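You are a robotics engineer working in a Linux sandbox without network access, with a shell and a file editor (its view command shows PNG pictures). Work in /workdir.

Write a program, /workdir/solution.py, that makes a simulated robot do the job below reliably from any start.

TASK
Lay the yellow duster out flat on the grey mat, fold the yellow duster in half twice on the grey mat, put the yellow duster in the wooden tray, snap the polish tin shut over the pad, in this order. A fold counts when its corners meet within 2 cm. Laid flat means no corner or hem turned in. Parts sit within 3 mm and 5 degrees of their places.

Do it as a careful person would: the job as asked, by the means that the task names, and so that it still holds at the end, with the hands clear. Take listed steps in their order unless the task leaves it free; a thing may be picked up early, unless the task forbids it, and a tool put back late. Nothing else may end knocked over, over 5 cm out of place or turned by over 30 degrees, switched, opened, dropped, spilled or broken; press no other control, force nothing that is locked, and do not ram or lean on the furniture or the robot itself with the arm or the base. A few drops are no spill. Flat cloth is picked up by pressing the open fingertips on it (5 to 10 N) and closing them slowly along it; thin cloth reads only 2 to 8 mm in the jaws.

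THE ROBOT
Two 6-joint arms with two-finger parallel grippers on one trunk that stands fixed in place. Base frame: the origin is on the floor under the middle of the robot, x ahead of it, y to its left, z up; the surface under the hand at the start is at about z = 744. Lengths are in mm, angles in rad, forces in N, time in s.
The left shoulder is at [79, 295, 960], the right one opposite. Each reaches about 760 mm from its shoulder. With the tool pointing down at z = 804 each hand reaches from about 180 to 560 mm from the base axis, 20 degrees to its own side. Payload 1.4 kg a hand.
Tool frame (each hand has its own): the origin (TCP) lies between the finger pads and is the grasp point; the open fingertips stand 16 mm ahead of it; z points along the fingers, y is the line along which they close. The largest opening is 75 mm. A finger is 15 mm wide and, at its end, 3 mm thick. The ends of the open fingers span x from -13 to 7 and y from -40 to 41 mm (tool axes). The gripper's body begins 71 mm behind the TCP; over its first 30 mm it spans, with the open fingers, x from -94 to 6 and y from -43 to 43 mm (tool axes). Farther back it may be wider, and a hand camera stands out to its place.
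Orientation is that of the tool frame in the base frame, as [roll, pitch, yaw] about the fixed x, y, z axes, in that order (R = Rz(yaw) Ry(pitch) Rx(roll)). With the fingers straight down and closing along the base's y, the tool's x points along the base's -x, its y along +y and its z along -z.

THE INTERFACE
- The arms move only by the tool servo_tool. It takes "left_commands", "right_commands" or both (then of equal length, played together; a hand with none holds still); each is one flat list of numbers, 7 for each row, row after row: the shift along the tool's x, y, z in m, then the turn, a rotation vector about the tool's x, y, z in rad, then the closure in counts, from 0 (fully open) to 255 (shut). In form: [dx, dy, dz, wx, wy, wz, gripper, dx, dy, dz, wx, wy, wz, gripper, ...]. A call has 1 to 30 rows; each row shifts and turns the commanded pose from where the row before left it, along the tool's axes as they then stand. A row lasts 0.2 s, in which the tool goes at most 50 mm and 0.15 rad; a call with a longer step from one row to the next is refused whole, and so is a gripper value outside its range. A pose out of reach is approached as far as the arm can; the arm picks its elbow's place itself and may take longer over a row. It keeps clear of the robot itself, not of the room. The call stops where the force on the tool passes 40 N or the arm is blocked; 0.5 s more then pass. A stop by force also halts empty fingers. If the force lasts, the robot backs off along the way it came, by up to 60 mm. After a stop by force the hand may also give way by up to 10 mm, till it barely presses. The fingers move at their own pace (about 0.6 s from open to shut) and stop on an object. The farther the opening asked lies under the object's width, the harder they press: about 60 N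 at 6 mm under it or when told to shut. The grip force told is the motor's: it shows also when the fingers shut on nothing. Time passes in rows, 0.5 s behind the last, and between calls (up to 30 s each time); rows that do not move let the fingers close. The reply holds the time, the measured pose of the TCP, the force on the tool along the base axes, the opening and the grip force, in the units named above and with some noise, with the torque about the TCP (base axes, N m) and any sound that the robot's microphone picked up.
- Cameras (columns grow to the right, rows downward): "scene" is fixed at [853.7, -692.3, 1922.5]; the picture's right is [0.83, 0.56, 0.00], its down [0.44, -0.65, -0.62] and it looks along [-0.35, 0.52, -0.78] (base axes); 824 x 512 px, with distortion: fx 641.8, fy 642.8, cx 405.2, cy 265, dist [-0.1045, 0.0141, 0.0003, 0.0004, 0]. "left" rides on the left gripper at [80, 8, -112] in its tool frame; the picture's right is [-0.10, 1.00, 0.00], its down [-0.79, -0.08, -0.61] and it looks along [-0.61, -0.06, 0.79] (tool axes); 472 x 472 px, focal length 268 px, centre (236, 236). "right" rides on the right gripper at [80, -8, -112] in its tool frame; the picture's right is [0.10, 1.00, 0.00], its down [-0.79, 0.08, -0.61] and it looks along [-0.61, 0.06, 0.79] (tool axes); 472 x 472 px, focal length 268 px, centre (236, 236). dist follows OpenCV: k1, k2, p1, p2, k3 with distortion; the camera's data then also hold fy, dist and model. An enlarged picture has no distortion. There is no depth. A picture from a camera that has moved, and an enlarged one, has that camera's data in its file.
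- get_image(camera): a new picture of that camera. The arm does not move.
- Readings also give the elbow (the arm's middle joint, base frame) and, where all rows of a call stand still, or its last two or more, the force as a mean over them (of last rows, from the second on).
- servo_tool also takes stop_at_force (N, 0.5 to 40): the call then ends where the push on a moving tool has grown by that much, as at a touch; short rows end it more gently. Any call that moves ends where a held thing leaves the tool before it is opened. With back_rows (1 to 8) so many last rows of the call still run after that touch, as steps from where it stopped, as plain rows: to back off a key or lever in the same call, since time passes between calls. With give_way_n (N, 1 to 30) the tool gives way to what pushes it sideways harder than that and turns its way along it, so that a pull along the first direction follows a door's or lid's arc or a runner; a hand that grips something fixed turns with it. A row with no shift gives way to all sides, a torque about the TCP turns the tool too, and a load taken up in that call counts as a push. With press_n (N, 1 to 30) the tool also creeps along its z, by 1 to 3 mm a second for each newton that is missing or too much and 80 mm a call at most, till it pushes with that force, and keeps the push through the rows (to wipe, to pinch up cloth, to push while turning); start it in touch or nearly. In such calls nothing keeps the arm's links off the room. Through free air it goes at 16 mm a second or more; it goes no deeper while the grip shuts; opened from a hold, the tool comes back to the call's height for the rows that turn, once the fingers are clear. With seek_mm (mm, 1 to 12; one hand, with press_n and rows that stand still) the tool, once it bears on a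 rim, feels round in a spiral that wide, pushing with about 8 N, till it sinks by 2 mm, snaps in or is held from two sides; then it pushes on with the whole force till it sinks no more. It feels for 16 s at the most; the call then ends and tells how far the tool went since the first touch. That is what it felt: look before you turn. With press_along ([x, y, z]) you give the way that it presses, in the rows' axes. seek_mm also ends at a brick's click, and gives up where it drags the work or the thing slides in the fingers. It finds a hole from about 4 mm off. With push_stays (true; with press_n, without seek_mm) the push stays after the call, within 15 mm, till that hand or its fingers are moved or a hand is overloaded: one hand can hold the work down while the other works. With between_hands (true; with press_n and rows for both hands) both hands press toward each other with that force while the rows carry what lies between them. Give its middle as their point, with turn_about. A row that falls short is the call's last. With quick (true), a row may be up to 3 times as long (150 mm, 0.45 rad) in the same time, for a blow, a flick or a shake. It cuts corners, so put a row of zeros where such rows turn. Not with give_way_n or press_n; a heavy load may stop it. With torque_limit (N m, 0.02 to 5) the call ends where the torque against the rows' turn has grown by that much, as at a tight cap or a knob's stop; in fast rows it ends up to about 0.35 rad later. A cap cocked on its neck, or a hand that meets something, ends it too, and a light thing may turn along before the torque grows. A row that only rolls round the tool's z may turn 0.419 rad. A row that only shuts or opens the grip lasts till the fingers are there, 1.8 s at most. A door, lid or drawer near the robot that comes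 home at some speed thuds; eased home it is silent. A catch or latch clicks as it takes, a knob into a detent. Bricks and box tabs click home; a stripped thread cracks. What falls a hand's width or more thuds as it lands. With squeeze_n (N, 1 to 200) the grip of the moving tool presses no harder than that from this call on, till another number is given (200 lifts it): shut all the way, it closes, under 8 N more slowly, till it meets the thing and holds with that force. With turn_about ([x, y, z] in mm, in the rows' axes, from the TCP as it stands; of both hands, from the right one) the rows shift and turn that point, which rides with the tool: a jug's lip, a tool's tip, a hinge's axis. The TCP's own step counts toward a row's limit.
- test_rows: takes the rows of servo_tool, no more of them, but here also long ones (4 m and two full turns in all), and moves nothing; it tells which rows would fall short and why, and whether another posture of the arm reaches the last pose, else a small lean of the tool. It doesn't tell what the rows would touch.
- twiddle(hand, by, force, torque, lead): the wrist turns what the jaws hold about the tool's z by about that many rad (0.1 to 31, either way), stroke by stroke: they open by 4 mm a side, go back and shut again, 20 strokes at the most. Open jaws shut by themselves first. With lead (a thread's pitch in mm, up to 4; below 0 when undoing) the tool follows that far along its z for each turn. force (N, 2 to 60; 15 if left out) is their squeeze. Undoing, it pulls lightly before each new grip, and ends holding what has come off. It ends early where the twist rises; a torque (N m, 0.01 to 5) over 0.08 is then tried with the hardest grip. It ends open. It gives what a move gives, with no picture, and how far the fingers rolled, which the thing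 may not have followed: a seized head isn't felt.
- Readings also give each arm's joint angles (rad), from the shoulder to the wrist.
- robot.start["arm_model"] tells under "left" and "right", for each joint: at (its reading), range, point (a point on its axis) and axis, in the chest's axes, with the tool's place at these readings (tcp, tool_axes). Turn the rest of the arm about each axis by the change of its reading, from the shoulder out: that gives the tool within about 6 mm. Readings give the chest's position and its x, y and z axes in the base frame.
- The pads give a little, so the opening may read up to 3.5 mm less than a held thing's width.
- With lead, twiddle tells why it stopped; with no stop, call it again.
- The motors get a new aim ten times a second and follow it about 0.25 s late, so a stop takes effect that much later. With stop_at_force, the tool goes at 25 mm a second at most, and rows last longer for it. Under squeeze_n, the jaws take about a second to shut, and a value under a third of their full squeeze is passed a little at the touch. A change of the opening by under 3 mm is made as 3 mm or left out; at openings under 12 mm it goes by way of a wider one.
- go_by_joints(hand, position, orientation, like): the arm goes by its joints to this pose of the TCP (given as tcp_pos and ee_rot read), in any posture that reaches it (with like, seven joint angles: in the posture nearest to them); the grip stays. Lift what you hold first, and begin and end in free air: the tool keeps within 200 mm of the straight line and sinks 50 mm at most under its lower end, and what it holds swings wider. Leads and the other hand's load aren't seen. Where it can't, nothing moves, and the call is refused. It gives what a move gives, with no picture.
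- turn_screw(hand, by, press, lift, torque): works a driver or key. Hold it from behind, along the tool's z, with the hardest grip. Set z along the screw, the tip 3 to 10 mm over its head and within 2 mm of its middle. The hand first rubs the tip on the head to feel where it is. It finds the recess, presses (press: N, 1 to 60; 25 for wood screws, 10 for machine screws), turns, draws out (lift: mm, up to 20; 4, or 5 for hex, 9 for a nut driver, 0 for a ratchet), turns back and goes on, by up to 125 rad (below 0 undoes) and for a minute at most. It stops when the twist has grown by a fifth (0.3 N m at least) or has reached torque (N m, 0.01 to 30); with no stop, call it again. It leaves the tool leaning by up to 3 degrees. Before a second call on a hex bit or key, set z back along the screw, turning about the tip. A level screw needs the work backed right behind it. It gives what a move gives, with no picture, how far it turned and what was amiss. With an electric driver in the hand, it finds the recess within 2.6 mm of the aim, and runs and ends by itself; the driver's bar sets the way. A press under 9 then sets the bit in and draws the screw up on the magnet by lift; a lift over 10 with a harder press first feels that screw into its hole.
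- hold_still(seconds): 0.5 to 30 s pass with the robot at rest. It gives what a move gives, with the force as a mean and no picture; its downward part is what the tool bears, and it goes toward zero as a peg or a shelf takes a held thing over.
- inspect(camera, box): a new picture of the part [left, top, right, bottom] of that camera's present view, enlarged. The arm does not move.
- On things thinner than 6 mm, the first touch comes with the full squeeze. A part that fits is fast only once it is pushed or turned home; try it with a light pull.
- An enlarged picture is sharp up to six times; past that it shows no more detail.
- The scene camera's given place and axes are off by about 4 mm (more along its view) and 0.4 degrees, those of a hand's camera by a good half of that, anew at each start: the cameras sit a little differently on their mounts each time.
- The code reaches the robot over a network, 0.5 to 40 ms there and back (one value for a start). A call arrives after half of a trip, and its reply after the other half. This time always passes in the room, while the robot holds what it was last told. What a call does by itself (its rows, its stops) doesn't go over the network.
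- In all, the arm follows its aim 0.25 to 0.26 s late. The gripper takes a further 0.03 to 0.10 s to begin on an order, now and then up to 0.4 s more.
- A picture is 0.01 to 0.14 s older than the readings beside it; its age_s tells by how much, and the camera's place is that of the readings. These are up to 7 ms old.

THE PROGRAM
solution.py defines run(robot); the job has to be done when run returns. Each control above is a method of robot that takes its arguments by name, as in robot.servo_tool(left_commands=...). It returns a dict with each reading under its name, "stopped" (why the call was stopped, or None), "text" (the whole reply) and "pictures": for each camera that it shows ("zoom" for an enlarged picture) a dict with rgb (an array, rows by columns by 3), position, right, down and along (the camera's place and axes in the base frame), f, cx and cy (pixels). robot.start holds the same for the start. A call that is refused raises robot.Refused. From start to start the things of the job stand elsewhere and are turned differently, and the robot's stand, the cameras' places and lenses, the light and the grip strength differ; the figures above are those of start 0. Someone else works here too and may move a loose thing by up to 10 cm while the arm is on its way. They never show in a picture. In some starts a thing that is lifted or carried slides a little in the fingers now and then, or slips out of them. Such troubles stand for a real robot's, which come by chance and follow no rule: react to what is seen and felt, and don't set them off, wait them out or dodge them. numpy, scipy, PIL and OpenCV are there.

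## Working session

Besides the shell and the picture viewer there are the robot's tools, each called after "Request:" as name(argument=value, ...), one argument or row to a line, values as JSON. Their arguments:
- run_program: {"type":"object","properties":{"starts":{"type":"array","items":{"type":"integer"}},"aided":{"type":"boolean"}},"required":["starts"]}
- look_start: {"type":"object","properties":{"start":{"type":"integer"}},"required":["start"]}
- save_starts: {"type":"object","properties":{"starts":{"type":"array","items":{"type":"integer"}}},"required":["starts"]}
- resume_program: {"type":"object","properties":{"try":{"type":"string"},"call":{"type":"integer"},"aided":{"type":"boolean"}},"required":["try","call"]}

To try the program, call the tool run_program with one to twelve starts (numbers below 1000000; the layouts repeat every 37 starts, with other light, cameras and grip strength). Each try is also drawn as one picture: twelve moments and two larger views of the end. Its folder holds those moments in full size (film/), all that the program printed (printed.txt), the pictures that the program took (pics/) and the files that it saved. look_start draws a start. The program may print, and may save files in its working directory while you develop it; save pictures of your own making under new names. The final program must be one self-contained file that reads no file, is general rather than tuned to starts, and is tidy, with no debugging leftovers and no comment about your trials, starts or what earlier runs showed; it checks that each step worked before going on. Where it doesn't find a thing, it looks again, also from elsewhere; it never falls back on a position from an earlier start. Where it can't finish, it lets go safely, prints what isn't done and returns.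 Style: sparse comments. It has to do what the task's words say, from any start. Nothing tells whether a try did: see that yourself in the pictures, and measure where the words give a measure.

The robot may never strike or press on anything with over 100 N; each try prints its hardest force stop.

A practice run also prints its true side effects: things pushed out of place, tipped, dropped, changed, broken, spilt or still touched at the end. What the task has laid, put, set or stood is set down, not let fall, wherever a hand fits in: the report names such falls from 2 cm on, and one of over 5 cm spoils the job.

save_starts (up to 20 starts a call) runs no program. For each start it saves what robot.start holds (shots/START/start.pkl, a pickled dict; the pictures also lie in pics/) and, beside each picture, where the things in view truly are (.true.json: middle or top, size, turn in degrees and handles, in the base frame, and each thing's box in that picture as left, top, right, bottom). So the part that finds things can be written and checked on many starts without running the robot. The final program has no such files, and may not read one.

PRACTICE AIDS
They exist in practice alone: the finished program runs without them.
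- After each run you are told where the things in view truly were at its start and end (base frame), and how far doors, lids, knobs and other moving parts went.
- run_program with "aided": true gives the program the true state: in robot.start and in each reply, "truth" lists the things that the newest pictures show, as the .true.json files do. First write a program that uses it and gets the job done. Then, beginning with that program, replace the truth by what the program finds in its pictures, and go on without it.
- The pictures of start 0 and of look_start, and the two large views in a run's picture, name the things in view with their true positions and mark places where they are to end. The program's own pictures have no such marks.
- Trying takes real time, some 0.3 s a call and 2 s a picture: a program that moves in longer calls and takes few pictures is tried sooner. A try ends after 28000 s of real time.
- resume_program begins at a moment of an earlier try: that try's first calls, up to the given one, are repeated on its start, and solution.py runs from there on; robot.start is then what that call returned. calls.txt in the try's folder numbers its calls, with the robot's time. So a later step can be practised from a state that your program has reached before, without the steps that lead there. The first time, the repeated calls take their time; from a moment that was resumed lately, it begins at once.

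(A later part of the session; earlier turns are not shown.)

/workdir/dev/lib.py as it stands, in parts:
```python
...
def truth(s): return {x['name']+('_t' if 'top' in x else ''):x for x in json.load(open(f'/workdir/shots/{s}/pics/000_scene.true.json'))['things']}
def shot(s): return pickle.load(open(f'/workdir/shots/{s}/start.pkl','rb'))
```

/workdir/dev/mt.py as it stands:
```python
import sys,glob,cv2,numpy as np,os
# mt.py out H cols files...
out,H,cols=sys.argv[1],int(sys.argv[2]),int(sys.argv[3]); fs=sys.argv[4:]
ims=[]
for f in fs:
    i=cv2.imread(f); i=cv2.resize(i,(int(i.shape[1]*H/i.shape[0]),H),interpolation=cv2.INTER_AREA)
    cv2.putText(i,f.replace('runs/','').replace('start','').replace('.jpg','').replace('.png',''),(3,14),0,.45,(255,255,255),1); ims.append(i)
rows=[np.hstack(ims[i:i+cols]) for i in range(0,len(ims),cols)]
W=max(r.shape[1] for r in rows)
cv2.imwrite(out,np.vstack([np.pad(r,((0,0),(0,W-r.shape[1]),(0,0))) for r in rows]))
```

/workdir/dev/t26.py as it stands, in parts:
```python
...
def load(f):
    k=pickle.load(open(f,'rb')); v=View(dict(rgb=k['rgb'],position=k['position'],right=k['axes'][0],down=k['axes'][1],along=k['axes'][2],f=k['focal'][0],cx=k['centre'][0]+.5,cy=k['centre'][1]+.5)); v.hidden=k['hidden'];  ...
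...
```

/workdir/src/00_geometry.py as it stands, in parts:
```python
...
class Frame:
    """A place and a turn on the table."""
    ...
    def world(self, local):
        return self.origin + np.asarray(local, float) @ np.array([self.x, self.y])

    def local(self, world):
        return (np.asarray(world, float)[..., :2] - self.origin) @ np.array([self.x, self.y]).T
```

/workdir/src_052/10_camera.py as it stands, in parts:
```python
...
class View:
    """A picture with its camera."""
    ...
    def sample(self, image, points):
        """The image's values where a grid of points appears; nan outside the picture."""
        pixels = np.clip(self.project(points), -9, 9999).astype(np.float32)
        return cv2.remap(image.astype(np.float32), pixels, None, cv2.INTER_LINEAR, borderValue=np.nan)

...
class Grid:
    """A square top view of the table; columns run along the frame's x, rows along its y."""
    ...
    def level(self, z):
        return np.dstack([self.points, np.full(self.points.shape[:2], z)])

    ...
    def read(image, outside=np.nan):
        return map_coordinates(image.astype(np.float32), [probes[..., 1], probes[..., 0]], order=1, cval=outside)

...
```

```bash
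cd /workdir; cat src/60_duster.py | tail -n +291; cat dev/debug.py dev/x9.py dev/build.sh
```

```text
        if strip.dent > 14 or abs(strip.lengths - [flat.width, flat.depth / 2] * 2).max() > 14:
            fault('the first fold is not neat')
        return outline

    def fold_twice(self, outline):
        """Takes the strip's left corners, draws it toward them and lays them on its right corners."""
        rig, hands, work = self.rig, self.hands, self.bench.work
        strip = Rectangle(outline, work)
        frame = Frame((0, 0), strip.yaw)

        bite = 29
        layers(self.flat)

        def pinch(hand, corner):
            if hand == LEFT:
                return Pinch(corner + frame.world((18, -23)), toward(strip.yaw + 2.21), 41, play=0.2, facing=strip.yaw - 2.5, thickness=3)
            return Pinch(corner + frame.world((-17, -bite)), toward(strip.yaw + 1.72), bite + 10, play=0.05, facing=strip.yaw + 0.15, thickness=3)

        def take(hand, index):
            hands.grasp(hand, lambda _: pinch(hand, self.look(SCENE, hand).corner(strip.corners[index], strip.inward(index))))

        def held(*attitudes):
            return {hand: from_attitude(vec(*work.world((x, y)), work.yaw + azimuth)) for hand, (x, y, azimuth) in zip(HANDS, attitudes)}

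        def carry(tips, attitudes, stops):
            hands.carry({hand: (work.local(tips[hand]), attitudes[hand]) for hand in tips}, stops, step=36, rest=2)

        raised, low = held((-0.5, -0.56, -2.3), (0.9, -0.15, 0.3)), held((-0.45, -0.4, -2.75), (0.9, -0.1, 0.15))
        rig.go({RIGHT: (at(work.world(work.local(strip.centre) + [0, -150]), MAT_Z + 260), tool(work.yaw), None)})
        self.approach(hands.poses_for({LEFT: pinch(LEFT, strip.corners[0])}), outline, 75)
        take(LEFT, 0)
        rig.go({LEFT: (rig.tip(LEFT) + 10 * UP, raised[LEFT], None)})
        self.approach(hands.poses_for({RIGHT: pinch(RIGHT, strip.corners[3])}), outline, 75)
        for attempt in range(3):
            take(RIGHT, 3)
            peek(rig, RIGHT, 'nip')
            tips = {hand: rig.tip(hand)[:2] for hand in HANDS}
            if self.peels_both(frame):
                break
        else:
            raise Setback('the fingers do not catch both layers')
        note('CLEAR', clearance({hand: rig.pose(hand) for hand in HANDS}))
        drag = min(self.mat_y + 240, 30) - work.local(strip.centre)[1]
        tips[LEFT] = tips[LEFT] + 10 * frame.y
        carry(tips, raised, [(0, -70, 90), (0, drag / 2 - 85, 220), (0, drag - 133, 220), (0, drag - 150, 165)])
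        note('CLEAR', clearance({hand: rig.pose(hand) for hand in HANDS}))
        ends, frame = self.look(SCENE).right_end(strip.yaw, strip.depth)
        note('ENDS guessed', (strip.corners[[1, 2]] + drag * work.y).ravel(), 'seen', np.ravel(ends), 57.3 * (frame.yaw - strip.yaw), measure())
        tips = {hand: end + frame.world(inset) for hand, end, inset in zip(HANDS, ends, ((14, 24), (-23, bite - 1)))}
        carry(tips, low, [(0, 125, 115), (0, 75, 60)])
        shift = self.look(RIGHT).corner(ends[1], np.array([-frame.x, frame.y])) - ends[1]
        note('ENDS shift', shift, measure())
        tips = {hand: tip + shift for hand, tip in tips.items()}
        carry(tips, low, [(0, 45, 26), (0, 0, 15)])
        rig.settle({hand: (at(tips[hand], MAT_Z + 14), None, None) for hand in HANDS})
        peek(rig, RIGHT, 'laid', half=130)
        rig.move({LEFT: [(rig.tip(LEFT) - at(10 * frame.y, -2), None, closure(22)), (rig.tip(LEFT) - at(30 * frame.y, -8), None, None)]}, rows=3)
        hands.withdraw([LEFT])
        hem = np.mean(ends, 0) + shift
        self.pin(ends[1] + shift + frame.world((-45, strip.width / 2)), frame)
        rig.move({RIGHT: [(rig.tip(RIGHT) + 3 * UP, None, closure(16)), (rig.tip(RIGHT) - at(40 * frame.y, -5), None, None)]}, rows=3)
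        self.iron(ends[1] + shift, frame)
        self.bench.park([LEFT])
        self.trim(RIGHT, Frame(ends[1] + shift, frame.yaw))
        self.bench.park([RIGHT])
        rig.go({LEFT: self.bench.overlook(LEFT, hem + 90 * work.y, 360)}, rest=1)
        outline = self.look(LEFT)
        pack = Rectangle(outline, work)
        note('PACK', 'lengths', pack.lengths, 'dent', float(pack.dent), 'strip was', strip.lengths, measure())
        closeup(self, outline)
        if pack.dent > 16 or abs(pack.lengths - [strip.width / 2, strip.depth] * 2).max() > 16:
            fault('the second fold is not neat')
        return outline

    def peels_both(self, frame):
        """Peels the held end back; if a layer stays on the mat, the right hand puts its corner down again."""
        rig, hands = self.rig, self.hands
        tips = {hand: rig.tip(hand)[:2] for hand in HANDS}

        def lead(*stops):
            rig.go({hand: [(at(tip + y * frame.y, MAT_Z + height), None, None) for y, height in stops]
                    for hand, tip in tips.items()}, step=30, rest=1)

        lead((-22, 28), (-65, 50))
        view = rig.look(RIGHT)
        bared = Grid(Frame(rig.tip(RIGHT)[:2] + frame.world((-12, 66)), frame.yaw), 36, 2).level(MAT_Z + 2)
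        left = np.nanmean(view.sample(view.yellow(), bared))
        marked(view, bared, f'peel {left:.2f}')
        if left < 0.06 and hands.holds(RIGHT):
            return True
        lead((-20, 32), (5, 18), (3, 8))
        hands.let_go([RIGHT], 30, 14)
        return False

    def pin(self, crease, frame):
        """Presses the left hand's fingertips on the folded duster just inside its crease."""
        rig, R = self.rig, tool(frame.yaw)
        rig.go({LEFT: [(at(rig.tip(LEFT), MAT_Z + 100), None, closure(2)), (at(crease, MAT_Z + 90), R, None)]}, rest=1)
        along, beyond = Frame(crease, frame.yaw).local(self.look(LEFT).rim).T
        edge = beyond[(abs(along) < 25) & (abs(beyond) < 25)]
        note('PIN', float(np.median(edge)) if len(edge) else None, clearance({hand: rig.pose(hand) for hand in HANDS}))
        spot = crease + frame.y * ((np.median(edge) if len(edge) else 0) - 15)
        rig.go({LEFT: [(at(spot, MAT_Z + height), R, None) for height in (50, 18)]}, step=30)
        self.bench.touch(LEFT)
        self.bench.press(LEFT, force=22, push_stays=True)

    def iron(self, corner, frame):
        """Strokes the corners of the pinned duster flat."""
        rig, bench = self.rig, self.bench
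        R, start = from_attitude(vec(*frame.world((0.4, -0.2)), frame.yaw + 0.1)), at(corner + frame.world((-13, 55)), MAT_Z)
        rig.go({RIGHT: [(rig.tip(RIGHT) + 40 * UP, None, None), (start + 55 * UP, R, closure(4)), (start + 16 * UP, R, None)]}, step=30)
        note('CLEAR', clearance({hand: rig.pose(hand) for hand in HANDS}))
        bench.touch(RIGHT, 4)
        pin = rig.tip(LEFT) #dev
        bench.press(RIGHT, (rig.tip(RIGHT) - at(80 * frame.y, 0), None, None), rows=10, force=4)
        note('IRON', rig.tip(RIGHT) - start, rig.force(RIGHT), rig.force(LEFT), rig.tip(LEFT) - pin)
        rig.go({RIGHT: (rig.tip(RIGHT) + 60 * UP, None, None)})
        rig.go({LEFT: [(rig.tip(LEFT) + height * UP, None, None) for height in (14, 90)]}, step=14)

    def glimpse(self, hand, corner):
        """A close view of a corner, from as far outside its edges as the arm allows."""
        rig, target = self.rig, at(corner.origin, MAT_Z + 6)
        for azimuth, aside, tilt in itertools.product(np.arange(2.1, -0.5, -0.15), (0, 0.35, 0.7), (0.4, 0.25, 0.55)):
            R, sight = tool(corner.yaw + azimuth - aside, tilt), tool(corner.yaw + azimuth, 0.62)[:, 2]
            tip = target + sight * 190 / sight[2] - R @ (EYE - TIP)
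            if rig.fits(hand, tip, R):
                break
        else:
            raise Setback('the arm cannot look there')
        rig.go({hand: [(at(rig.tip(hand), max(rig.tip(hand)[2], tip[2])), None, None), (tip, R, OPEN)]}, rest=1)
        view = self.bench.sighted(hand)
        around = [at(corner.world(spot), MAT_Z + 6) for spot in itertools.product((-85, 35), (-35, 85))]
        pixels = np.clip(view.project(around), 0, view.rgb.shape[0])
        note('GLIMPSE', hand, float(azimuth), aside, tilt)
        return [view, rig.look(hand, [*pixels.min(0), *pixels.max(0)]), rig.zoom_on(around)]

    def trim(self, hand, corner):
        rig, bench = self.rig, self.bench
        for attempt in range(3):
            views = self.glimpse(hand, corner)
            keeps(self, hand, views, corner)
            L = layers()
            off = corner.local(L[3]) - corner.local(L[:2].mean(0))
            note('TRIM', hand, attempt, *(L[1:] - L[0]).round().astype(int).tolist(), measure())
            if attempt == 2 or norm(off) < 5 or off[1] < 0 and norm(off) < 10:
                break
            start = L[3, :2] + corner.world((-40, 35)) - corner.origin
            R = self.hands.prodding(hand, start, (corner.yaw, corner.yaw + 1, corner.yaw - 1))
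            rig.go({hand: [(at(start, MAT_Z + height), R, closure(4)) for height in (80, 30)]}, step=30)
            force = variant('nudge', [2, 5])
            bench.touch(hand, force)
            first = rig.tip(hand)
            goal = first - at(corner.world(off) - corner.origin, 0)
            for _ in range(3):
                bench.press(hand, (at(goal, rig.tip(hand)[2]), None, None), rows=4, force=force)
                note('   nudge', off, rig.tip(hand) - first, rig.force(hand))
                if norm((rig.tip(hand) - goal)[:2]) < 2.5:
                    break
            rig.go({hand: [(rig.tip(hand) + height * UP, None, None) for height in (14, 70)]}, step=20)

    # stowing

    def find_tray(self):
        bench, rig = self.bench, self.rig
        for spot in ((0, 400), (-60, 330), (40, 470)):
            rig.go({LEFT: bench.overlook(LEFT, bench.mat.world(spot), 440)}, rest=1)
            tray = self.tray_in([bench.sighted(LEFT), bench.scene_view()])
            if tray:
                return tray
        raise Setback('the wooden tray is not in sight')

    def tray_in(self, views):
        """The tray's frame, or None."""
        try:
            outline = Outline(Frame(self.bench.mat.world((0, 300)), self.bench.mat.yaw), views, View.wooden, TRAY_RIM - 3, 3)
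        except Setback:
            return None
        shape = Rectangle(outline, self.bench.work)
        note('TRAY', shape.centre, shape.lengths, float(shape.dent), true('wooden tray'))
        return Frame(shape.centre, shape.yaw) if shape.misfit(TRAY_SIDE, TRAY_SIDE) < 25 else None

    def stow(self, outline):
        """Takes the folded duster by its crease and trails it over the tray's rim."""
        rig, hands, bench = self.rig, self.hands, self.bench
        pack = Rectangle(outline, bench.work)
        tray = self.find_tray()
        middle, along = pack.middle(LEFT_EDGE)
        bite = 22
        pinch = Pinch(middle + bite * across(along), -across(along), bite + 11, thickness=5)
        self.approach(hands.poses_for({LEFT: pinch}), outline)
        hands.grasp(LEFT, lambda _: pinch)
        hands.lift([LEFT], 50)
        tray = self.tray_in([bench.scene_view()]) or tray
        stops = [(-165, 55), (-120, 75), (-70, 72), (-10, 48), (35, 28), (106 - bite, 13)]
        rig.go({LEFT: [(at(tray.world((0, y)), MAT_Z + height), tool(tray.yaw), None) for y, height in stops]}, step=30)
        hands.confirm([LEFT])
        hands.let_go([LEFT], 30, 8)
        rig.go({LEFT: bench.overlook(LEFT, tray.origin, 380)}, rest=1)
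        outline = self.look(LEFT)
        tray = self.tray_in(outline.views) or tray
        pack = Rectangle(outline, tray)
        note('STOWED', 'lengths', pack.lengths, 'dent', float(pack.dent), 'reach', tray.local(outline.rim).min(0), tray.local(outline.rim).max(0), measure())
        self.trim(LEFT, Frame(pack.corners[2], pack.yaw))
        if AGAIN.pop():
            self.retrieve(outline)
            raise Setback('again')

    def retrieve(self, outline):
        """Lifts the duster out of the tray by its top layer and trails it onto the mat."""
        hands, work = self.hands, self.bench.work
        pinch = even_pinch(outline.centre - 30 * work.x, work.y)
        self.approach(hands.poses_for({LEFT: pinch}), outline, 90)
        hands.grasp(LEFT, lambda _: pinch)
        x, y = work.local(pinch.centre)
        near = max(self.front, 330) + 110
        stops = [(x, y, 60), (x, y - 30, 200), (near, y - 90, 400), (near, self.mat_y + 130, 400), (near, self.mat_y + 90, 200),
                 (near, self.mat_y + 10, 70), (near, self.mat_y, 14)]
        hands.carry({LEFT: (vec(0, 0), tool(work.yaw))}, stops)
        hands.let_go([LEFT])


# ---- dev hooks
import time as _t, pickle as _p
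np.set_printoptions(linewidth=220,suppress=True,precision=1)
_LOG=open('log.txt','w'); _S={'n':0,'truth':None,'img':0,'t0':_t.time(),'time':0}
def note(*a): print(*[round(x,2) if isinstance(x,float) else x for x in a],file=_LOG,flush=True)
LIMIT=[700,2400]
class Watchdog(BaseException): pass
class Spy:
    def __init__(s,r): s.r=r; s.start=r.start; s.Refused=r.Refused; _S['truth']=r.start.get('truth')
    def __getattr__(s,name):
        f=getattr(s.r,name)
        def call(**k):
            if _S['n']>LIMIT[0] or _t.time()-_S['t0']>LIMIT[1]: raise Watchdog()
            t=_t.time(); r=f(**k); _S['n']+=1
            if r.get('truth'): _S['truth']=r['truth']
            if 'time_s' in r:
                _S['time']=r['time_s']
                extra=[l for l in r['text'].split('\n') if l and not l.startswith(('left_','right_','chest','time_s','left joints','right joints','taken'))]
                hs=[h for h in HANDS if h+'_commands' in k] or [k.get('hand','left')]
                note(f"  #{_S['n']} {name} t={r['time_s']} w={_t.time()-_S['t0']:.0f}",len(k.get(hs[0]+'_commands',[]))//7,{a:b for a,b in k.items() if 'commands' not in a and a!='press_along'} or '',*[f"{h[0]}{np.round(r[h+'_tcp_pos']).astype(int).tolist()} F{np.round(r[h+'_contact_force']).astype(int).tolist()} g{r[h+'_finger_gap']}" for h in hs],*extra)
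            return r
        return call
def true(name):
    return next((x for x in (_S['truth'] or []) if x['name']==name and 'centre' in x),None)
def show(bench,o,marks=(),tag=''):
    g=Grid(Frame(bench.mat.world((0,40)),bench.mat.yaw+np.pi/2),350,1.4); L=g.level(MAT_Z+2)[::-1,:][::1,::-1][:, :]
    L=g.level(MAT_Z+2)[:,::-1]
    def px(p):
        q=(g.frame.local(p)-g.ticks[0])/g.cell; return (int(round(len(g.ticks)-1-q[0])),int(round(q[1])))
    im=np.zeros(L.shape,np.float32); done=np.zeros(L.shape[:2],bool)
    for v in o.views[::-1]:
        c=np.dstack([v.sample(v.rgb[...,i],L) for i in (2,1,0)]); ok=(v.sample(~v.hidden|v.yellow(),L)>.5)&~done
        im[ok]=c[ok]; done|=ok
    im=np.ascontiguousarray(np.clip(np.nan_to_num(im)*1.3,0,255).astype(np.uint8))
    for p,s in zip(o.rim,o.sure): cv2.circle(im,px(p),0,(0,255,0) if s else (0,0,255))
    d=true('yellow duster'); _S['img']+=1; s=f"{_S['img']} #{_S['n']} t={_S['time']:.0f} A={o.area/SIDE**2:.2f}"
    if d:
        for i,c in enumerate(d['own_corners']):
            cv2.circle(im,px(c),3,(255,0,255),-1); cv2.putText(im,f'{i}:{c[2]-744:.0f}',px(c),0,.45,(255,255,255),1)
        note('VIEW',s,'corners',np.array(d['own_corners']).astype(int).tolist(),'open',d['lies_open'],'top',d['top_z']); s+=f" open={d['lies_open']}"
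    else: note('VIEW',s)
    for h in HANDS: cv2.drawMarker(im,px(bench.rig.tip(h)),(255,255,0),cv2.MARKER_CROSS,10,1)
    for m in marks: cv2.drawMarker(im,px(m),(0,0,255),cv2.MARKER_TILTED_CROSS,10,1)
    cv2.putText(im,s+' '+tag,(4,im.shape[0]-8),0,.55,(255,255,255),1)
    cv2.imwrite(f"v{_S['img']:02d}.jpg",im)
    _p.dump(dict(rim=o.rim,sure=o.sure,mask=np.packbits(o.mask),shape=o.mask.shape,mat=(bench.mat.origin,bench.mat.yaw),truth=d),open(f"o{_S['img']:02d}.pkl",'wb'))
def snap(b,name,hand=None):
    rig=b.rig; _S['img']+=1
    if hand: v=rig.look(hand)
    else:
        P=[rig.tip(h)+d for h in HANDS if b.hands.holds(h) for d in (vec(0,0,80),vec(0,0,-100))]+[at(b.bench.mat.world((x,y)),744) for x in (-200,100) for y in (220,-120)]
        v=rig.zoom_on(P)
    cv2.imwrite(f"v{_S['img']:02d}.jpg",cv2.putText(v.rgb[...,::-1].copy(),name,(4,40),0,.7,(255,255,255),1))
    d=true('yellow duster')
    if d: note('SNAP',_S['img'],name,'corners',np.array(d['own_corners']).astype(int).tolist(),'open',d['lies_open'],'top',d['top_z'],*[rig.tip(h) for h in HANDS])
def run(robot):
    import traceback
    _S['t0']=_t.time()
    try: main(Spy(robot))
    except (Exception,Watchdog): note(traceback.format_exc()); print(traceback.format_exc().strip().split('\n')[-1])
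def dump(views,tip,*a):
    d=true('yellow duster'); C=np.array(d['own_corners']) if d else np.zeros((0,3)); ims=[]
    for v in views:
        im=v.rgb[...,::-1].copy()
        cv2.drawMarker(im,tuple(int(x) for x in v.project(tip)),(0,0,255),cv2.MARKER_TILTED_CROSS,12,1)
        for i,c in enumerate(C): cv2.putText(im,str(i),tuple(int(x) for x in np.clip(v.project(c),-99,9999)),0,.6,(255,0,255),2)
        ims.append(cv2.resize(im,(int(im.shape[1]*472/im.shape[0]),472)))
    _S['img']+=1; cv2.imwrite(f"v{_S['img']:02d}.jpg",np.hstack(ims))
    note('TIP',_S['img'],tip,*a,'corners',C.astype(int).tolist(),'err',C[C[:,2].argmin()]-tip if len(C) else '')
def ready(robot,cls=None):
    b=(cls or Bench)(robot); rig=b.rig; key=str(np.round(rig.scene.position,1).tolist())
    _r.seed(key+str(robot.start.get('time_s',0))+str(_t.time()))
    if key in CALIB and robot.start.get('time_s',0)>1:
        c=CALIB[key]; rig.errors={h:np.array(c[h]) for h in HANDS}; rig.scene_error=np.array(c['scene']); b.usual=dict(rig.errors); rig.mat=b.mat=Frame(*c['mat']); b.work=Frame((0,0),b.mat.yaw)
    else: b.find_mat(); b.calibrate()
    open('calib.txt','w').write(repr({key:dict({h:rig.errors[h].tolist() for h in HANDS},scene=rig.scene_error.tolist(),mat=(b.mat.origin.tolist(),b.mat.yaw),work=(b.work.origin.tolist(),b.work.yaw))}))
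    return b
import random as _r
def variant(name,options):
    v=_r.choice(options); note('VARIANT',name,v); return v
def measure():
    d=true('yellow duster')
    if not d: return ''
    C=np.array(d['own_corners']); D=np.linalg.norm(C[:,None]-C,axis=2)+1e4*np.eye(4)
    return f"TRUE {C.astype(int).tolist()} pairs {np.sort(D,1)[:,0].round()} all {D[D<1e4].max():.0f} top {d['top_z']}"
def keep(t,tag,view):
    _S['img']+=1
    _p.dump(dict(tag=tag,rgb=view.rgb,position=view.position,axes=view.axes,focal=view.focal,centre=view.centre,dist=view.dist,hidden=view.hidden,truth=_S['truth'],pose=t.rig.pose(LEFT),gap=t.rig.gap(LEFT),mat=t.bench.mat.origin),open(f"k{_S['img']:02d}.pkl",'wb'))
    cv2.imwrite(f"k{_S['img']:02d}.jpg",view.rgb[...,::-1])
def fault(s): note('FAULT',s)
def peek(rig,hand,tag,point=None,half=75):
    tip,R=rig.pose(hand); p=tip if point is None else point
    eye=vec(80,8 if hand==LEFT else -8,-112)-TIP; s=1 if hand==LEFT else -1
    ax=np.array([[-.1*s,1,0],[-.79,-.08*s,-.61],[-.61,-.06*s,.79]]); l=ax@((p-tip)@R-eye); c=236+268*l[:2]/l[2]
    c=np.clip(c,half,472-half)
    im=rig.picture(hand,[c[0]-half,c[1]-half,c[0]+half,c[1]+half])['rgb'][...,::-1].copy(); _S['img']+=1
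    cv2.imwrite(f"p{hand[0]}{_S['img']:02d}.jpg",cv2.putText(im,tag,(4,70),0,1.2,(255,255,255),2))
    note('PEEK',_S['img'],hand,tag,tip,rig.gap(hand),rig.force(hand),measure())
def closeup(b,o):
    v=b.rig.zoom_on([at(p,750) for p in o.rim[::5]]); _S['img']+=1
    cv2.imwrite(f"v{_S['img']:02d}.jpg",v.rgb[...,::-1]); note('SNAP',_S['img'],'closeup')

def lidstate(R,name='polish tin lid'):
    l,t=true(name),true('polish tin')
    if not(l and t): return 'none'
    d=np.subtract(l['centre'],t['centre'])
    return f"TRUE off {(d[:2]@R[:2,:2]).round(1).tolist()} z {l['centre'][2]} tilt {l['tilt']} tin {t['centre']} {t['tilt']}"
def zoomed(t,tag,point,radius):
    rig=t.rig; tip,R=rig.pose(LEFT); eye=vec(80,8,-112)-TIP
    ax=np.array([[-.1,1,0],[-.79,-.08,-.61],[-.61,-.06,.79]]); l=ax@((point-tip)@R-eye); c=236+268*l[:2]/l[2]; h=268*radius/l[2]*1.1
    c=np.clip(c,h,472-h); keep(t,'z'+tag,rig.look(LEFT,[c[0]-h,c[1]-h,c[0]+h,c[1]+h]))
def released(b,tag):
    b.rig.picture(SCENE,[0,0,824,512]) if 0 else b.rig.picture(SCENE)
    d=true('yellow duster')
    if not d: return
    C=np.array(d['own_corners'])
    if tag=='before':
        _S['held']=[int(np.argmin(np.linalg.norm(C-b.rig.tip(h),axis=1))) for h in HANDS]
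        _S['dist']=[int(norm(C[i]-b.rig.tip(h))) for i,h in zip(_S['held'],HANDS)]; _S['C']=C
    else: note('RELEASED dist',_S['dist'],'z',[int(C[i,2]-744) for i in _S['held']],'moved',[(C[i]-_S['C'][i])[:2].astype(int).tolist() for i in _S['held']])
def flatness(d,o):
    s=Rectangle(o,d.bench.work); return 'lengths',s.lengths,'dent',float(s.dent),'area',float(o.area/SIDE**2),'yaw',s.yaw*57.3,measure()
def marked(view,spots,tag):
    im=view.rgb[...,::-1].copy(); P=view.project(spots[[0,0,-1,-1],[0,-1,-1,0]]).round().astype(np.int32); cv2.polylines(im,[P],True,(0,0,255)); _S['img']+=1
    cv2.imwrite(f"pr{_S['img']:02d}.jpg",cv2.putText(im,tag,(4,70),0,1.2,(255,255,255),2)); note('PEEK',_S['img'],'right raised',tag,measure())
def layers(flat=None):
    if flat:
        F=np.array(flat['own_corners']); m=F[:,:2].mean(0); _S['order']=[int(np.argmax((F[:,:2]-m)@q)) for q in ([-1,-1],[1,-1],[1,1],[-1,1])]
    d=true('yellow duster')
    return np.array(d['own_corners'])[_S['order']] if d and 'order' in _S else None
def keeps(t,hand,views,corner):
    _S['img']+=1
    _p.dump(dict(hand=hand,L=layers(),corner=(corner.origin,corner.yaw),views=[dict(rgb=v.rgb,position=v.position,axes=v.axes,focal=v.focal,centre=v.centre,dist=v.dist,hidden=v.hidden) for v in views]),open(f"g{_S['img']:02d}.pkl",'wb'))
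ROUNDS,TIMES=14,1
AGAIN=[False]
def main(robot):
    LIMIT[:]=[1100,1500]
    j=Job.__new__(Job); j.bench=ready(robot); j.done=0
    try: j.do_duster()
    except Setback as e: note('GAVE UP',e); j.bench.park()
    j.do_tin(); j.bench.park(); note('TIN',lidstate(np.eye(3)))
#!/bin/sh
cd /workdir; cat src/*.py dev/debug.py $@ > solution.py
python3 - >> solution.py <<'E'
import glob
C={}
for f in sorted(glob.glob('/workdir/runs/*/calib.txt')): C.update(eval(open(f).read()))
print('CALIB='+repr(C))
E
python3 -m py_compile solution.py
```

```bash
cd /workdir; cat dev/x12.py dev/t33.py dev/sm.py dev/ed.py dev/lib.py; ls runs | tail -15
```

```text
def state(tag,frame):
    L=layers(); d=np.c_[frame.local(L)-frame.local(L[0]),L[:,2]-L[0,2]][1:]
    note('STATE',tag,*d.round().astype(int).tolist(),L[0].round(),measure().split('pairs')[1])
def side(rig,tag,t=None):
    t=rig.tip(LEFT) if t is None else t; v=rig.zoom_on([t+d for d in box((-90,90),(-70,50),(-10,40))]); _S['img']+=1
    cv2.imwrite(f"pr{_S['img']:02d}.jpg",cv2.putText(v.rgb[...,::-1].copy(),tag,(4,70),0,1.2,(255,255,255),2))
def main(robot):
    LIMIT[:]=[300,600]
    b=ready(robot); rig=b.rig; d=Duster(b); hands=d.hands; hands.force=V.get('force',10)
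    outline=d.look(LEFT)
    C=np.array(true('yellow duster')['own_corners']); i=int(C[:,2].argmin()); w=1 if C[(i+1)%4,2]<C[(i-1)%4,2] else -1
    _S['order']=[(i+w*k)%4 for k in range(4)]
    pack=Rectangle(outline,b.work); F=Frame((0,0),pack.yaw)
    note('V',V); state('before',F)
    tray=Frame(b.mat.world((15,395)),b.mat.yaw)
    middle,along=pack.middle(LEFT_EDGE); bite=V['bite']; K=Frame(middle,pack.yaw)
    def nose():
        x,y=K.local(d.look(LEFT).rim).T; return np.median(y[(abs(x)<20)&(abs(y)<40)])
    def crease(y): return Pinch(K.world((0,y-bite)),K.y,bite+11,thickness=5)
    hands.hover(hands.poses_for({LEFT:crease(0)}),70); hover=rig.pose(LEFT)
    y0=y=nose(); note('XX nose',y)
    if V.get('D'):
        hands.grasp(LEFT,lambda _:crease(y)); t=rig.tip(LEFT)
        rig.go({LEFT:[(t+V['up']*UP,None,None),(t-at(K.y,0)*V['D']+V['up']*UP,None,None),(t-at(K.y,0)*V['D']+V['down']*UP,None,None)]},step=12)
        side(rig,'back'); state('back',F)
        hands.let_go([LEFT],24,V.get('shift',0)); rig.go({LEFT:(*hover,OPEN)},rest=1)
        y=nose(); note('XX nose',y); side(rig,'let',at(middle,750)); state('let',F)
    hands.grasp(LEFT,lambda _:crease(y))
    state('nipped',F)
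    hands.lift([LEFT],50)
    stops=[(-165,55),(-120,75),(-70,72),(-10,48),(35,28),(106-bite,13)]
    rig.go({LEFT:[(at(tray.world((0,y)),MAT_Z+h),tool(tray.yaw),None) for y,h in stops]},step=30)
    hands.let_go([LEFT],30,8); rig.picture(SCENE); state('free',F)
    for k in range(V.get('tug',0)):
        L=layers(); off=(L[3]-L[:3].mean(0))[:2]
        if norm(off)<7: break
        g=V['g']; out=-tray.y; spot=L[3,:2]+tray.world((-V['ix'],V['iy']+g))-tray.origin
        pinch=Pinch(spot,out,g)
        hands.hover(hands.poses_for({LEFT:pinch}),60); hands.grasp(LEFT,lambda _:pinch); t=rig.tip(LEFT)
        peek(rig,LEFT,'tug',half=110); state('pinched',F)
        rig.go({LEFT:(t+V['up']*UP,None,None)},step=12); peek(rig,LEFT,'up',half=110); state('up',F)
        rig.go({LEFT:[(t-at(off,0)+V['up']*UP,None,None),(t-at(off,0)+4*UP,None,None)]},step=12); peek(rig,LEFT,'pulled',half=110); state('pulled',F)
        hands.let_go([LEFT],30,14); rig.picture(SCENE); state('tugged',F)
    rig.go({LEFT:b.overlook(LEFT,tray.origin,380)})
    closeup(d,Outline(b.mat,[b.scene_view()]))
exec(open('dev/lib.py').read()); DBG=[]
def mk(d):
    v=View(dict(rgb=d['rgb'],position=d['position'],right=d['axes'][0],down=d['axes'][1],along=d['axes'][2],f=d['focal'][0],fy=d['focal'][1],cx=d['centre'][0]+.5,cy=d['centre'][1]+.5,dist=d['dist'])); v.hidden=d['hidden']; return v
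ims=[]
for f in '14/g40 15/g42 17/g34 20/g37 21/g40 24/g37 25/g40 26/g82 15/g49 15/g50 24/g42 20/g38'.split():
    g=pickle.load(open('runs/052_start'+f+'.pkl','rb')); v=mk(g['views'][1]); K=Frame(*g['corner'])
    inward=np.array([-K.x,K.y]); o=Outline(K,[mk(g['views'][0])],z=751)
    B=o.corner(K.origin,inward)
    DBG.clear()
    y=top_edge(v,B+12*inward[0],*inward,751); x=top_edge(v,B+(y+6)*inward[1],*inward[::-1],751)
    grid=Grid(Frame(K.world((-30,25)),K.yaw),65,0.4); Lv=grid.level(751)
    im=np.nan_to_num(np.dstack([v.sample(v.rgb[...,i],Lv) for i in (2,1,0)])); im=np.ascontiguousarray(np.clip(im*1.25,0,255).astype(np.uint8))
    px=lambda p:tuple(int(x) for x in (grid.frame.local(p)-grid.ticks[0])/grid.cell)
    for (points,gains,paths,places,grain),r in zip(DBG,(y,x)):
        k=np.argmax(gains*(places==r))
        for i in range(0,len(points),4): cv2.circle(im,px(points[i,paths[k,i]]),0,(0,0,255))
        print(f,round(grain,4),[(float(p),round(float(gains[places==p].max()),1)) for p in np.unique(places[gains>1.5])])
    cv2.circle(im,px(B),3,(255,0,0),-1); cv2.circle(im,px(B+vec(x,y)@inward),3,(0,0,255),-1)
    im=np.ascontiguousarray(im[::-1]); L=g['L']; cv2.putText(im,f+f' {-x:.0f},{y:.0f} '+str((L[3]-L[:3]).round().astype(int)[:,:2].tolist()).replace(' ',''),(3,14),0,.4,(255,255,255),1); ims.append(im)
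cv2.imwrite('view/a.jpg',np.vstack([np.hstack(ims[i:i+4]) for i in (0,4,8)]))
import sys,re,glob,numpy as np
run=sys.argv[1]
for s in sys.argv[2:] or sorted((d.split('start')[1] for d in glob.glob(f'runs/{run}_start*')),key=int):
    o=[]
    for l in open(f'runs/{run}_start{s}/log.txt'):
        w=l.split()
        if not w: continue
        m=re.search(r'TRUE (\[\[.*?\]\]) pairs (\[.*?\]) all (\d+)',l)
        if w[0]=='VARIANT': o.append(w[1]+w[2])
        elif w[0]=='TRAILED': o.append('t%d'%float(w[1])+('>' if float(w[2])>0 else ''))
        elif w[0]=='LAY': o.append('OUT' if w[1]=='out' else 'p')
        elif w[0]=='FETCH': o.append('F'+w[2][0])
        elif w[0]=='FLAT': o.append('FLAT'+(str((np.array(eval(m.group(1)))[:,2]-744).tolist()).replace(' ','') if m else ''))
        elif w[0]=='STRIP': o.append('strip'+(str(sorted(set(np.array(m.group(2)[1:-1].split(),float).astype(int).tolist()))) if m else '')+'/d%d'%float(re.search(r'dent (\S+)',l).group(1)))
        elif w[0] in('PACK','STOWED'): o.append(w[0]+':'+(m.group(3) if m else '')+'/d%d'%float(re.search(r'dent (\S+)',l).group(1)))
        elif w[0]=='TRIM': o.append('\n     '+w[1][0]+w[2]+' '+l[l.index('['):l.index('TRUE') if m else -1].replace(', ',',')+(m.group(3) if m else ''))
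        elif w[0]=='PEEK' and w[3]=='raised': o.append('peel'+w[5])
        elif w[0] in('SETBACK','FAULT','GAVE'): o.append('!'+' '.join(w[1:])[:38])
    print('==',s,' '.join(o))
def sub(f,a,b):
    s=open(f).read(); assert s.count(a)==1,(f,a,s.count(a)); open(f,'w').write(s.replace(a,b))
def between(f,a,b,new):
    s=open(f).read(); i=s.index(a); j=s.index(b,i+len(a)); open(f,'w').write(s[:i]+new+s[j:])
G,C,R,O,B,H,D,T,J=['/workdir/src/'+n+'.py' for n in '00_geometry 10_camera 20_rig 30_outline 40_bench 50_hands 60_duster 70_tin 80_run'.split()]
import glob,pickle,json,time,sys,os
for _f in sorted(glob.glob('/workdir/src/*.py')): exec(compile(open(_f).read(),_f,'exec'))
np.set_printoptions(linewidth=200,suppress=True,precision=1)
def truth(s): return {x['name']+('_t' if 'top' in x else ''):x for x in json.load(open(f'/workdir/shots/{s}/pics/000_scene.true.json'))['things']}
def shot(s): return pickle.load(open(f'/workdir/shots/{s}/start.pkl','rb'))
052_start24
052_start25
052_start26
052_start6
052_start7
053_start15
054_start15
055_start15
056_start15
057_start15
058_start15
059_start15
060_start15
061_start15
062_start15
```

```bash
cd /workdir; cat > dev/t34.py <<'E'
exec(open('dev/lib.py').read()); DBG=[]
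def mk(d):
    v=View(dict(rgb=d['rgb'],position=d['position'],right=d['axes'][0],down=d['axes'][1],along=d['axes'][2],f=d['focal'][0],fy=d['focal'][1],cx=d['centre'][0]+.5,cy=d['centre'][1]+.5,dist=d['dist'])); v.hidden=d['hidden']; return v
fs=sorted(glob.glob('runs/052_start*/g*.pkl'))
for f in fs:
    g=pickle.load(open(f,'rb')); L=g['L']; K=Frame(*g['corner'])
    print(f[9:],g['hand'],(L[1:]-L[0]).round().astype(int).tolist(),g['views'][2]['rgb'].shape,(K.local(L[0])).round())
ims=[]
for f in sys.argv[1:]:
    g=pickle.load(open('runs/052_start'+f+'.pkl','rb')); v=mk(g['views'][2]); K=Frame(*g['corner']); L=g['L']
    grid=Grid(Frame(K.world((-30,25)),K.yaw),65,0.4); Lv=grid.level(751)
    im=np.nan_to_num(np.dstack([v.sample(v.rgb[...,i],Lv) for i in (2,1,0)])); im=np.ascontiguousarray(np.clip(im*1.25,0,255).astype(np.uint8))
    im=np.ascontiguousarray(im[::-1]); cv2.putText(im,f+str((L[3]-L[:3]).round().astype(int)[:,:2].tolist()).replace(' ',''),(3,14),0,.4,(255,255,255),1); ims.append(im)
cv2.imwrite('view/a.jpg',np.vstack([np.hstack(ims[i:i+4]) for i in (0,4,8)]))
E
python3 dev/t34.py 14/g40 15/g42 17/g34 20/g37 21/g40 24/g37 25/g40 26/g82 15/g49 15/g50 24/g42 20/g38
```

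```text
start14/g40.pkl right [[5, 14, -1], [11, 5, -3], [1, 25, 16]] (511, 824, 3) [-14.  -4.]
start14/g41.pkl right [[5, 14, -1], [11, 5, -3], [1, 25, 16]] (511, 824, 3) [-14.  -4.]
start14/g42.pkl right [[5, 14, -1], [11, 5, -3], [1, 25, 16]] (511, 824, 3) [-14.  -4.]
start15/g42.pkl right [[1, 0, 2], [-4, -1, 3], [-1, 5, 6]] (511, 824, 3) [-16.   4.]
start15/g43.pkl right [[1, 0, 2], [-3, 0, 3], [-1, 6, 6]] (511, 824, 3) [-16.   4.]
start15/g44.pkl right [[1, 0, 2], [-3, 0, 3], [-1, 6, 6]] (511, 824, 3) [-16.   4.]
start15/g49.pkl left [[1, 0, 1], [-6, 2, 6], [4, 22, 10]] (511, 824, 3) [-18.   5.]
start15/g50.pkl left [[2, 0, 4], [-5, 0, 7], [3, 10, 22]] (511, 824, 3) [-21.   3.]
start15/g51.pkl left [[2, 0, 4], [-5, -1, 7], [3, 7, 27]] (511, 824, 3) [-22.   3.]
start17/g34.pkl right [[2, -8, 0], [18, -19, 1], [-4, -35, 1]] (511, 824, 3) [-7.  7.]
start17/g35.pkl right [[2, -8, 0], [18, -19, 1], [-4, -35, 1]] (511, 824, 3) [-7.  7.]
start17/g36.pkl right [[2, -8, 0], [18, -19, 1], [-4, -35, 1]] (511, 824, 3) [-7.  7.]
start20/g37.pkl right [[5, 9, 1], [5, 0, 12], [5, 15, 12]] (511, 824, 3) [-10.  -1.]
start20/g38.pkl right [[5, 9, 1], [6, 0, 12], [2, 11, 15]] (511, 824, 3) [-13.  -7.]
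start20/g39.pkl right [[5, 9, 1], [6, -1, 11], [2, 9, 15]] (511, 824, 3) [-13.  -7.]
start20/g44.pkl left [[5, 6, 1], [4, 2, 12], [15, 22, 11]] (511, 824, 3) [-24.   3.]
start20/g45.pkl left [[3, 1, 1], [-2, 1, 20], [7, 12, 15]] (511, 824, 3) [-31.  -8.]
start20/g46.pkl left [[4, 1, 1], [-11, 1, 25], [5, 7, 20]] (511, 824, 3) [-31.  -8.]
start21/g40.pkl right [[3, -2, 1], [5, 0, 7], [1, 4, 7]] (511, 824, 3) [-17.  -3.]
start21/g41.pkl right [[3, -2, 1], [5, 0, 8], [1, 4, 7]] (511, 824, 3) [-17.  -3.]
start21/g42.pkl right [[3, -2, 1], [5, 0, 8], [1, 4, 7]] (511, 824, 3) [-17.  -3.]
start24/g37.pkl right [[6, 2, 2], [4, -17, 0], [5, -7, 5]] (511, 824, 3) [-15.   1.]
start24/g42.pkl left [[4, 0, 2], [-2, -20, 0], [2, -1, 6]] (511, 824, 3) [-17.  20.]
start25/g40.pkl right [[1, 6, 5], [1, -3, 7], [-9, 8, 7]] (511, 824, 3) [-5.  2.]
start25/g41.pkl right [[1, 6, 5], [2, -3, 8], [0, 8, 8]] (511, 824, 3) [-5.  2.]
start25/g42.pkl right [[1, 6, 5], [2, -3, 8], [0, 8, 8]] (511, 824, 3) [-5.  2.]
start25/g47.pkl left [[0, 4, 6], [3, 0, 9], [2, 21, 5]] (511, 824, 3) [-11.   6.]
start25/g48.pkl left [[0, 4, 6], [3, 0, 9], [2, 21, 5]] (511, 824, 3) [-11.   6.]
start25/g49.pkl left [[-1, 2, 6], [2, 0, 9], [0, 16, 5]] (511, 824, 3) [-10.  -8.]
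start26/g82.pkl right [[18, 5, -1], [22, 6, 8], [-166, 114, 22]] (511, 824, 3) [-31.   2.]
start26/g83.pkl right [[18, 5, -1], [22, 5, 8], [-155, 91, 18]] (511, 824, 3) [-31.   2.]
start26/g84.pkl right [[19, 6, 0], [22, 7, 9], [-151, 65, 27]] (511, 824, 3) [ 96. -47.]
```

View /workdir/view/a.jpg

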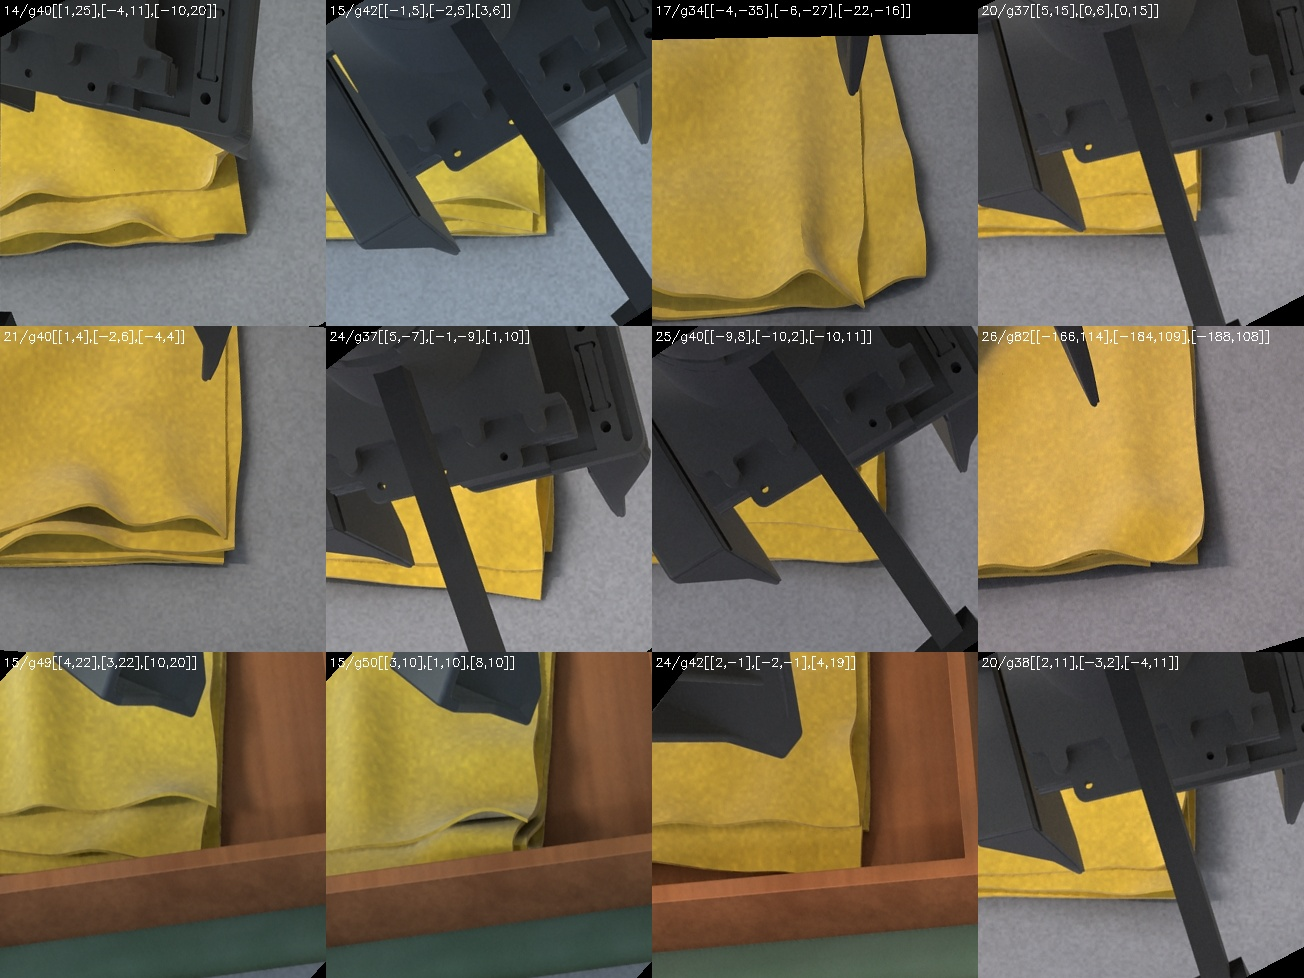

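```bash
cd /workdir; python3 dev/sm.py 052; grep -h STOWED runs/052*/log.txt | cut -c1-150; F=""; for s in 14 15 17 20 21 24 25 26; do n=$(grep "closeup" runs/052_start$s/log.txt | head -1 | awk '{print $2}'); F="$F runs/052_start$s/v$n.jpg"; done; python3 dev/mt.py view/a.jpg 340 3 $F; python3 - <<'E'
exec(open('dev/lib.py').read())
P=[]
for s in sorted(os.listdir('shots'),key=int):
    t=truth(s); m=[v for k,v in t.items() if 'mat' in k][0]; c=m.get('centre') or m.get('top')
    p=shot(s)['pictures']['scene']; P.append([*(np.array(p['position'])-c),p['f']])
P=np.array(P); print(len(P),np.percentile(P,(0,10,50,90,100),axis=0))
E
```

```text
== 6 force14 p t152 OUT !the duster is out of reach OUT !the duster is out of reach p t251> OUT FLAT[1,1,1,4] strip[6]/d5 peel0.00 !the arm was stopped on its way !UP the arm was stopped on its way
== 7 force8 FF p t99> p t150 p t224> OUT FLAT[1,1,1,1] strip[8, 11]/d9 peel0.16 peel0.38 peel0.10 !the fingers do not catch both layers !UP the fingers do not catch both layer
== 12 force14 FF p t87 p t255 OUT FLAT[1,1,1,10] strip[3, 12]/d7 peel0.36 peel0.09 peel0.43 !the fingers do not catch both layers !UP the fingers do not catch both layer
== 13 force14 FF p t158 p t249 OUT OUT p t237 OUT FLAT[2,1,8,2] strip[22, 34]/d26 !the first fold is not neat peel0.40 peel0.40 peel0.37 !the fingers do not catch both layers !UP the fingers do not catch both layer
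== 14 force14 FF p t158 FT p t228 OUT FLAT[7,2,1,8] strip[10, 24]/d5 peel0.00 
     r0 [5,14,-1] [11,5,-3] [1,25,16] 30 nudge2 
     r1 [5,14,-1] [11,5,-3] [1,25,16] 30 nudge2 
     r2 [5,14,-1] [11,5,-3] [1,25,16] 30 PACK:30/d10 STOWED:34/d12 !the arm cannot look there !UP the arm cannot look there !the lid is not in the fingers
== 15 force14 FF p t192 p t194 p t263 OUT FLAT[1,4,1,6] strip[4, 8]/d11 peel0.00 
     r0 [1,0,2] [-4,-1,3] [-1,5,6] 8 nudge5 
     r1 [1,0,2] [-3,0,3] [-1,6,6] 9 nudge2 
     r2 [1,0,2] [-3,0,3] [-1,6,6] 9 PACK:9/d5 STOWED:24/d6 
     l0 [1,0,1] [-6,2,6] [4,22,10] 24 nudge5 
     l1 [2,0,4] [-5,0,7] [3,10,22] 24 nudge5 
     l2 [2,0,4] [-5,-1,7] [3,7,27] 28 !the tin is not where it was !the pad is not where it was !the pad is not where it was !the pad is not where it was !the pad is not where it was
== 17 force14 FF p t304 OUT FLAT[1,4,1,7] strip[8, 28]/d18 !the first fold is not neat peel0.00 
     r0 [2,-8,0] [18,-19,1] [-4,-35,1] 35 nudge2 
     r1 [2,-8,0] [18,-19,1] [-4,-35,1] 35 nudge2 
     r2 [2,-8,0] [18,-19,1] [-4,-35,1] 35 PACK:35/d18 !the second fold is not neat STOWED:25/d20 !the arm cannot look there !UP the arm cannot look there
== 20 force8 FF p t128 p t186 OUT FLAT[2,1,1,2] strip[2, 4]/d6 peel0.02 
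     r0 [5,9,1] [5,0,12] [5,15,12] 20 nudge5 
     r1 [5,9,1] [6,0,12] [2,11,15] 19 nudge5 
     r2 [5,9,1] [6,-1,11] [2,9,15] 18 PACK:18/d6 STOWED:29/d11 
     l0 [5,6,1] [4,2,12] [15,22,11] 29 nudge5 
     l1 [3,1,1] [-2,1,20] [7,12,15] 20 nudge5 
     l2 [4,1,1] [-11,1,25] [5,7,20] 28 !the tin is not under the pad
== 21 force14 FF p t288 p t210 OUT FLAT[1,1,1,5] strip[2, 7]/d9 peel0.01 
     r0 [3,-2,1] [5,0,7] [1,4,7] 9 nudge5 
     r1 [3,-2,1] [5,0,8] [1,4,7] 9 nudge2 
     r2 [3,-2,1] [5,0,8] [1,4,7] 9 PACK:9/d8 STOWED:22/d5 !the arm cannot look there !UP the arm cannot look there
== 24 force14 FF p t258 p t236 OUT FLAT[9,2,1,1] strip[6, 14]/d9 peel0.00 
     r0 [6,2,2] [4,-17,0] [5,-7,5] 19 PACK:19/d6 STOWED:21/d9 
     l0 [4,0,2] [-2,-20,0] [2,-1,6] 21 !the lid does not go onto the tin
== 25 force14 FF p t75 p t299 OUT FLAT[2,9,1,1] strip[3, 15]/d3 peel0.68 peel0.05 
     r0 [1,6,5] [1,-3,7] [-9,8,7] 15 nudge5 
     r1 [1,6,5] [2,-3,8] [0,8,8] 11 nudge5 
     r2 [1,6,5] [2,-3,8] [0,8,8] 11 PACK:11/d5 STOWED:22/d6 
     l0 [0,4,6] [3,0,9] [2,21,5] 22 nudge2 
     l1 [0,4,6] [3,0,9] [2,21,5] 22 nudge5 
     l2 [-1,2,6] [2,0,9] [0,16,5] 17
== 26 force14 FF p t77 FT p t206 OUT OUT p t229 OUT OUT FLAT[3,4,12,1] strip[8, 14]/d5 peel0.00 
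     r0 [18,5,-1] [22,6,8] [-166,114,22] 217 nudge2 
     r1 [18,5,-1] [22,5,8] [-155,91,18] 197 nudge5 
     r2 [19,6,0] [22,7,9] [-151,65,27] 183 PACK:183/d13 !the second fold is not neat
STOWED lengths [176.  194.5 186.9 187.6] dent 12.72 reach [-91.5 -99.1] [106.5  88.7] TRUE [[651, 131, 748], [645, 137, 748], [637, 124, 751], [645, 1
STOWED lengths [182.  177.1 190.4 182.7] dent 6.89 reach [-106.1 -111.8] [94.  93.2] TRUE [[568, 160, 748], [561, 162, 753], [571, 182, 757], [567, 16
STOWED lengths [193.4 196.6 187.1 179.4] dent 20.18 reach [ -86.  -100.3] [111.2  95.7] TRUE [[643, 78, 752], [647, 102, 747], [648, 101, 748], [659, 
STOWED lengths [175.6 184.5 190.1 188.9] dent 11.4 reach [-100.3 -105.7] [96.7 95.2] TRUE [[629, 140, 758], [614, 118, 747], [619, 124, 748], [618, 12
STOWED lengths [177.3 198.2 186.7 185.3] dent 5.84 reach [-101.3  -85. ] [ 96.5 103.1] TRUE [[638, 138, 748], [636, 138, 747], [648, 156, 752], [643, 
STOWED lengths [177.2 181.6 193.  177.5] dent 9.88 reach [-100.4 -102.8] [93.6 93.4] TRUE [[575, 116, 747], [579, 135, 753], [577, 136, 747], [581, 13
STOWED lengths [176.5 187.  188.2 182. ] dent 6.57 reach [ -93.7 -104.4] [102.6  86.4] TRUE [[645, 172, 756], [642, 176, 753], [642, 172, 747], [644, 
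37 [[-120.5 -913.7  611.9  454.3]
 [   1.1 -750.3  709.7  519.6]
 [ 213.4 -414.9  873.9  569.2]
 [ 319.1 -256.7  937.4  641.8]
 [ 333.   524.4 1213.6  641.8]]
```

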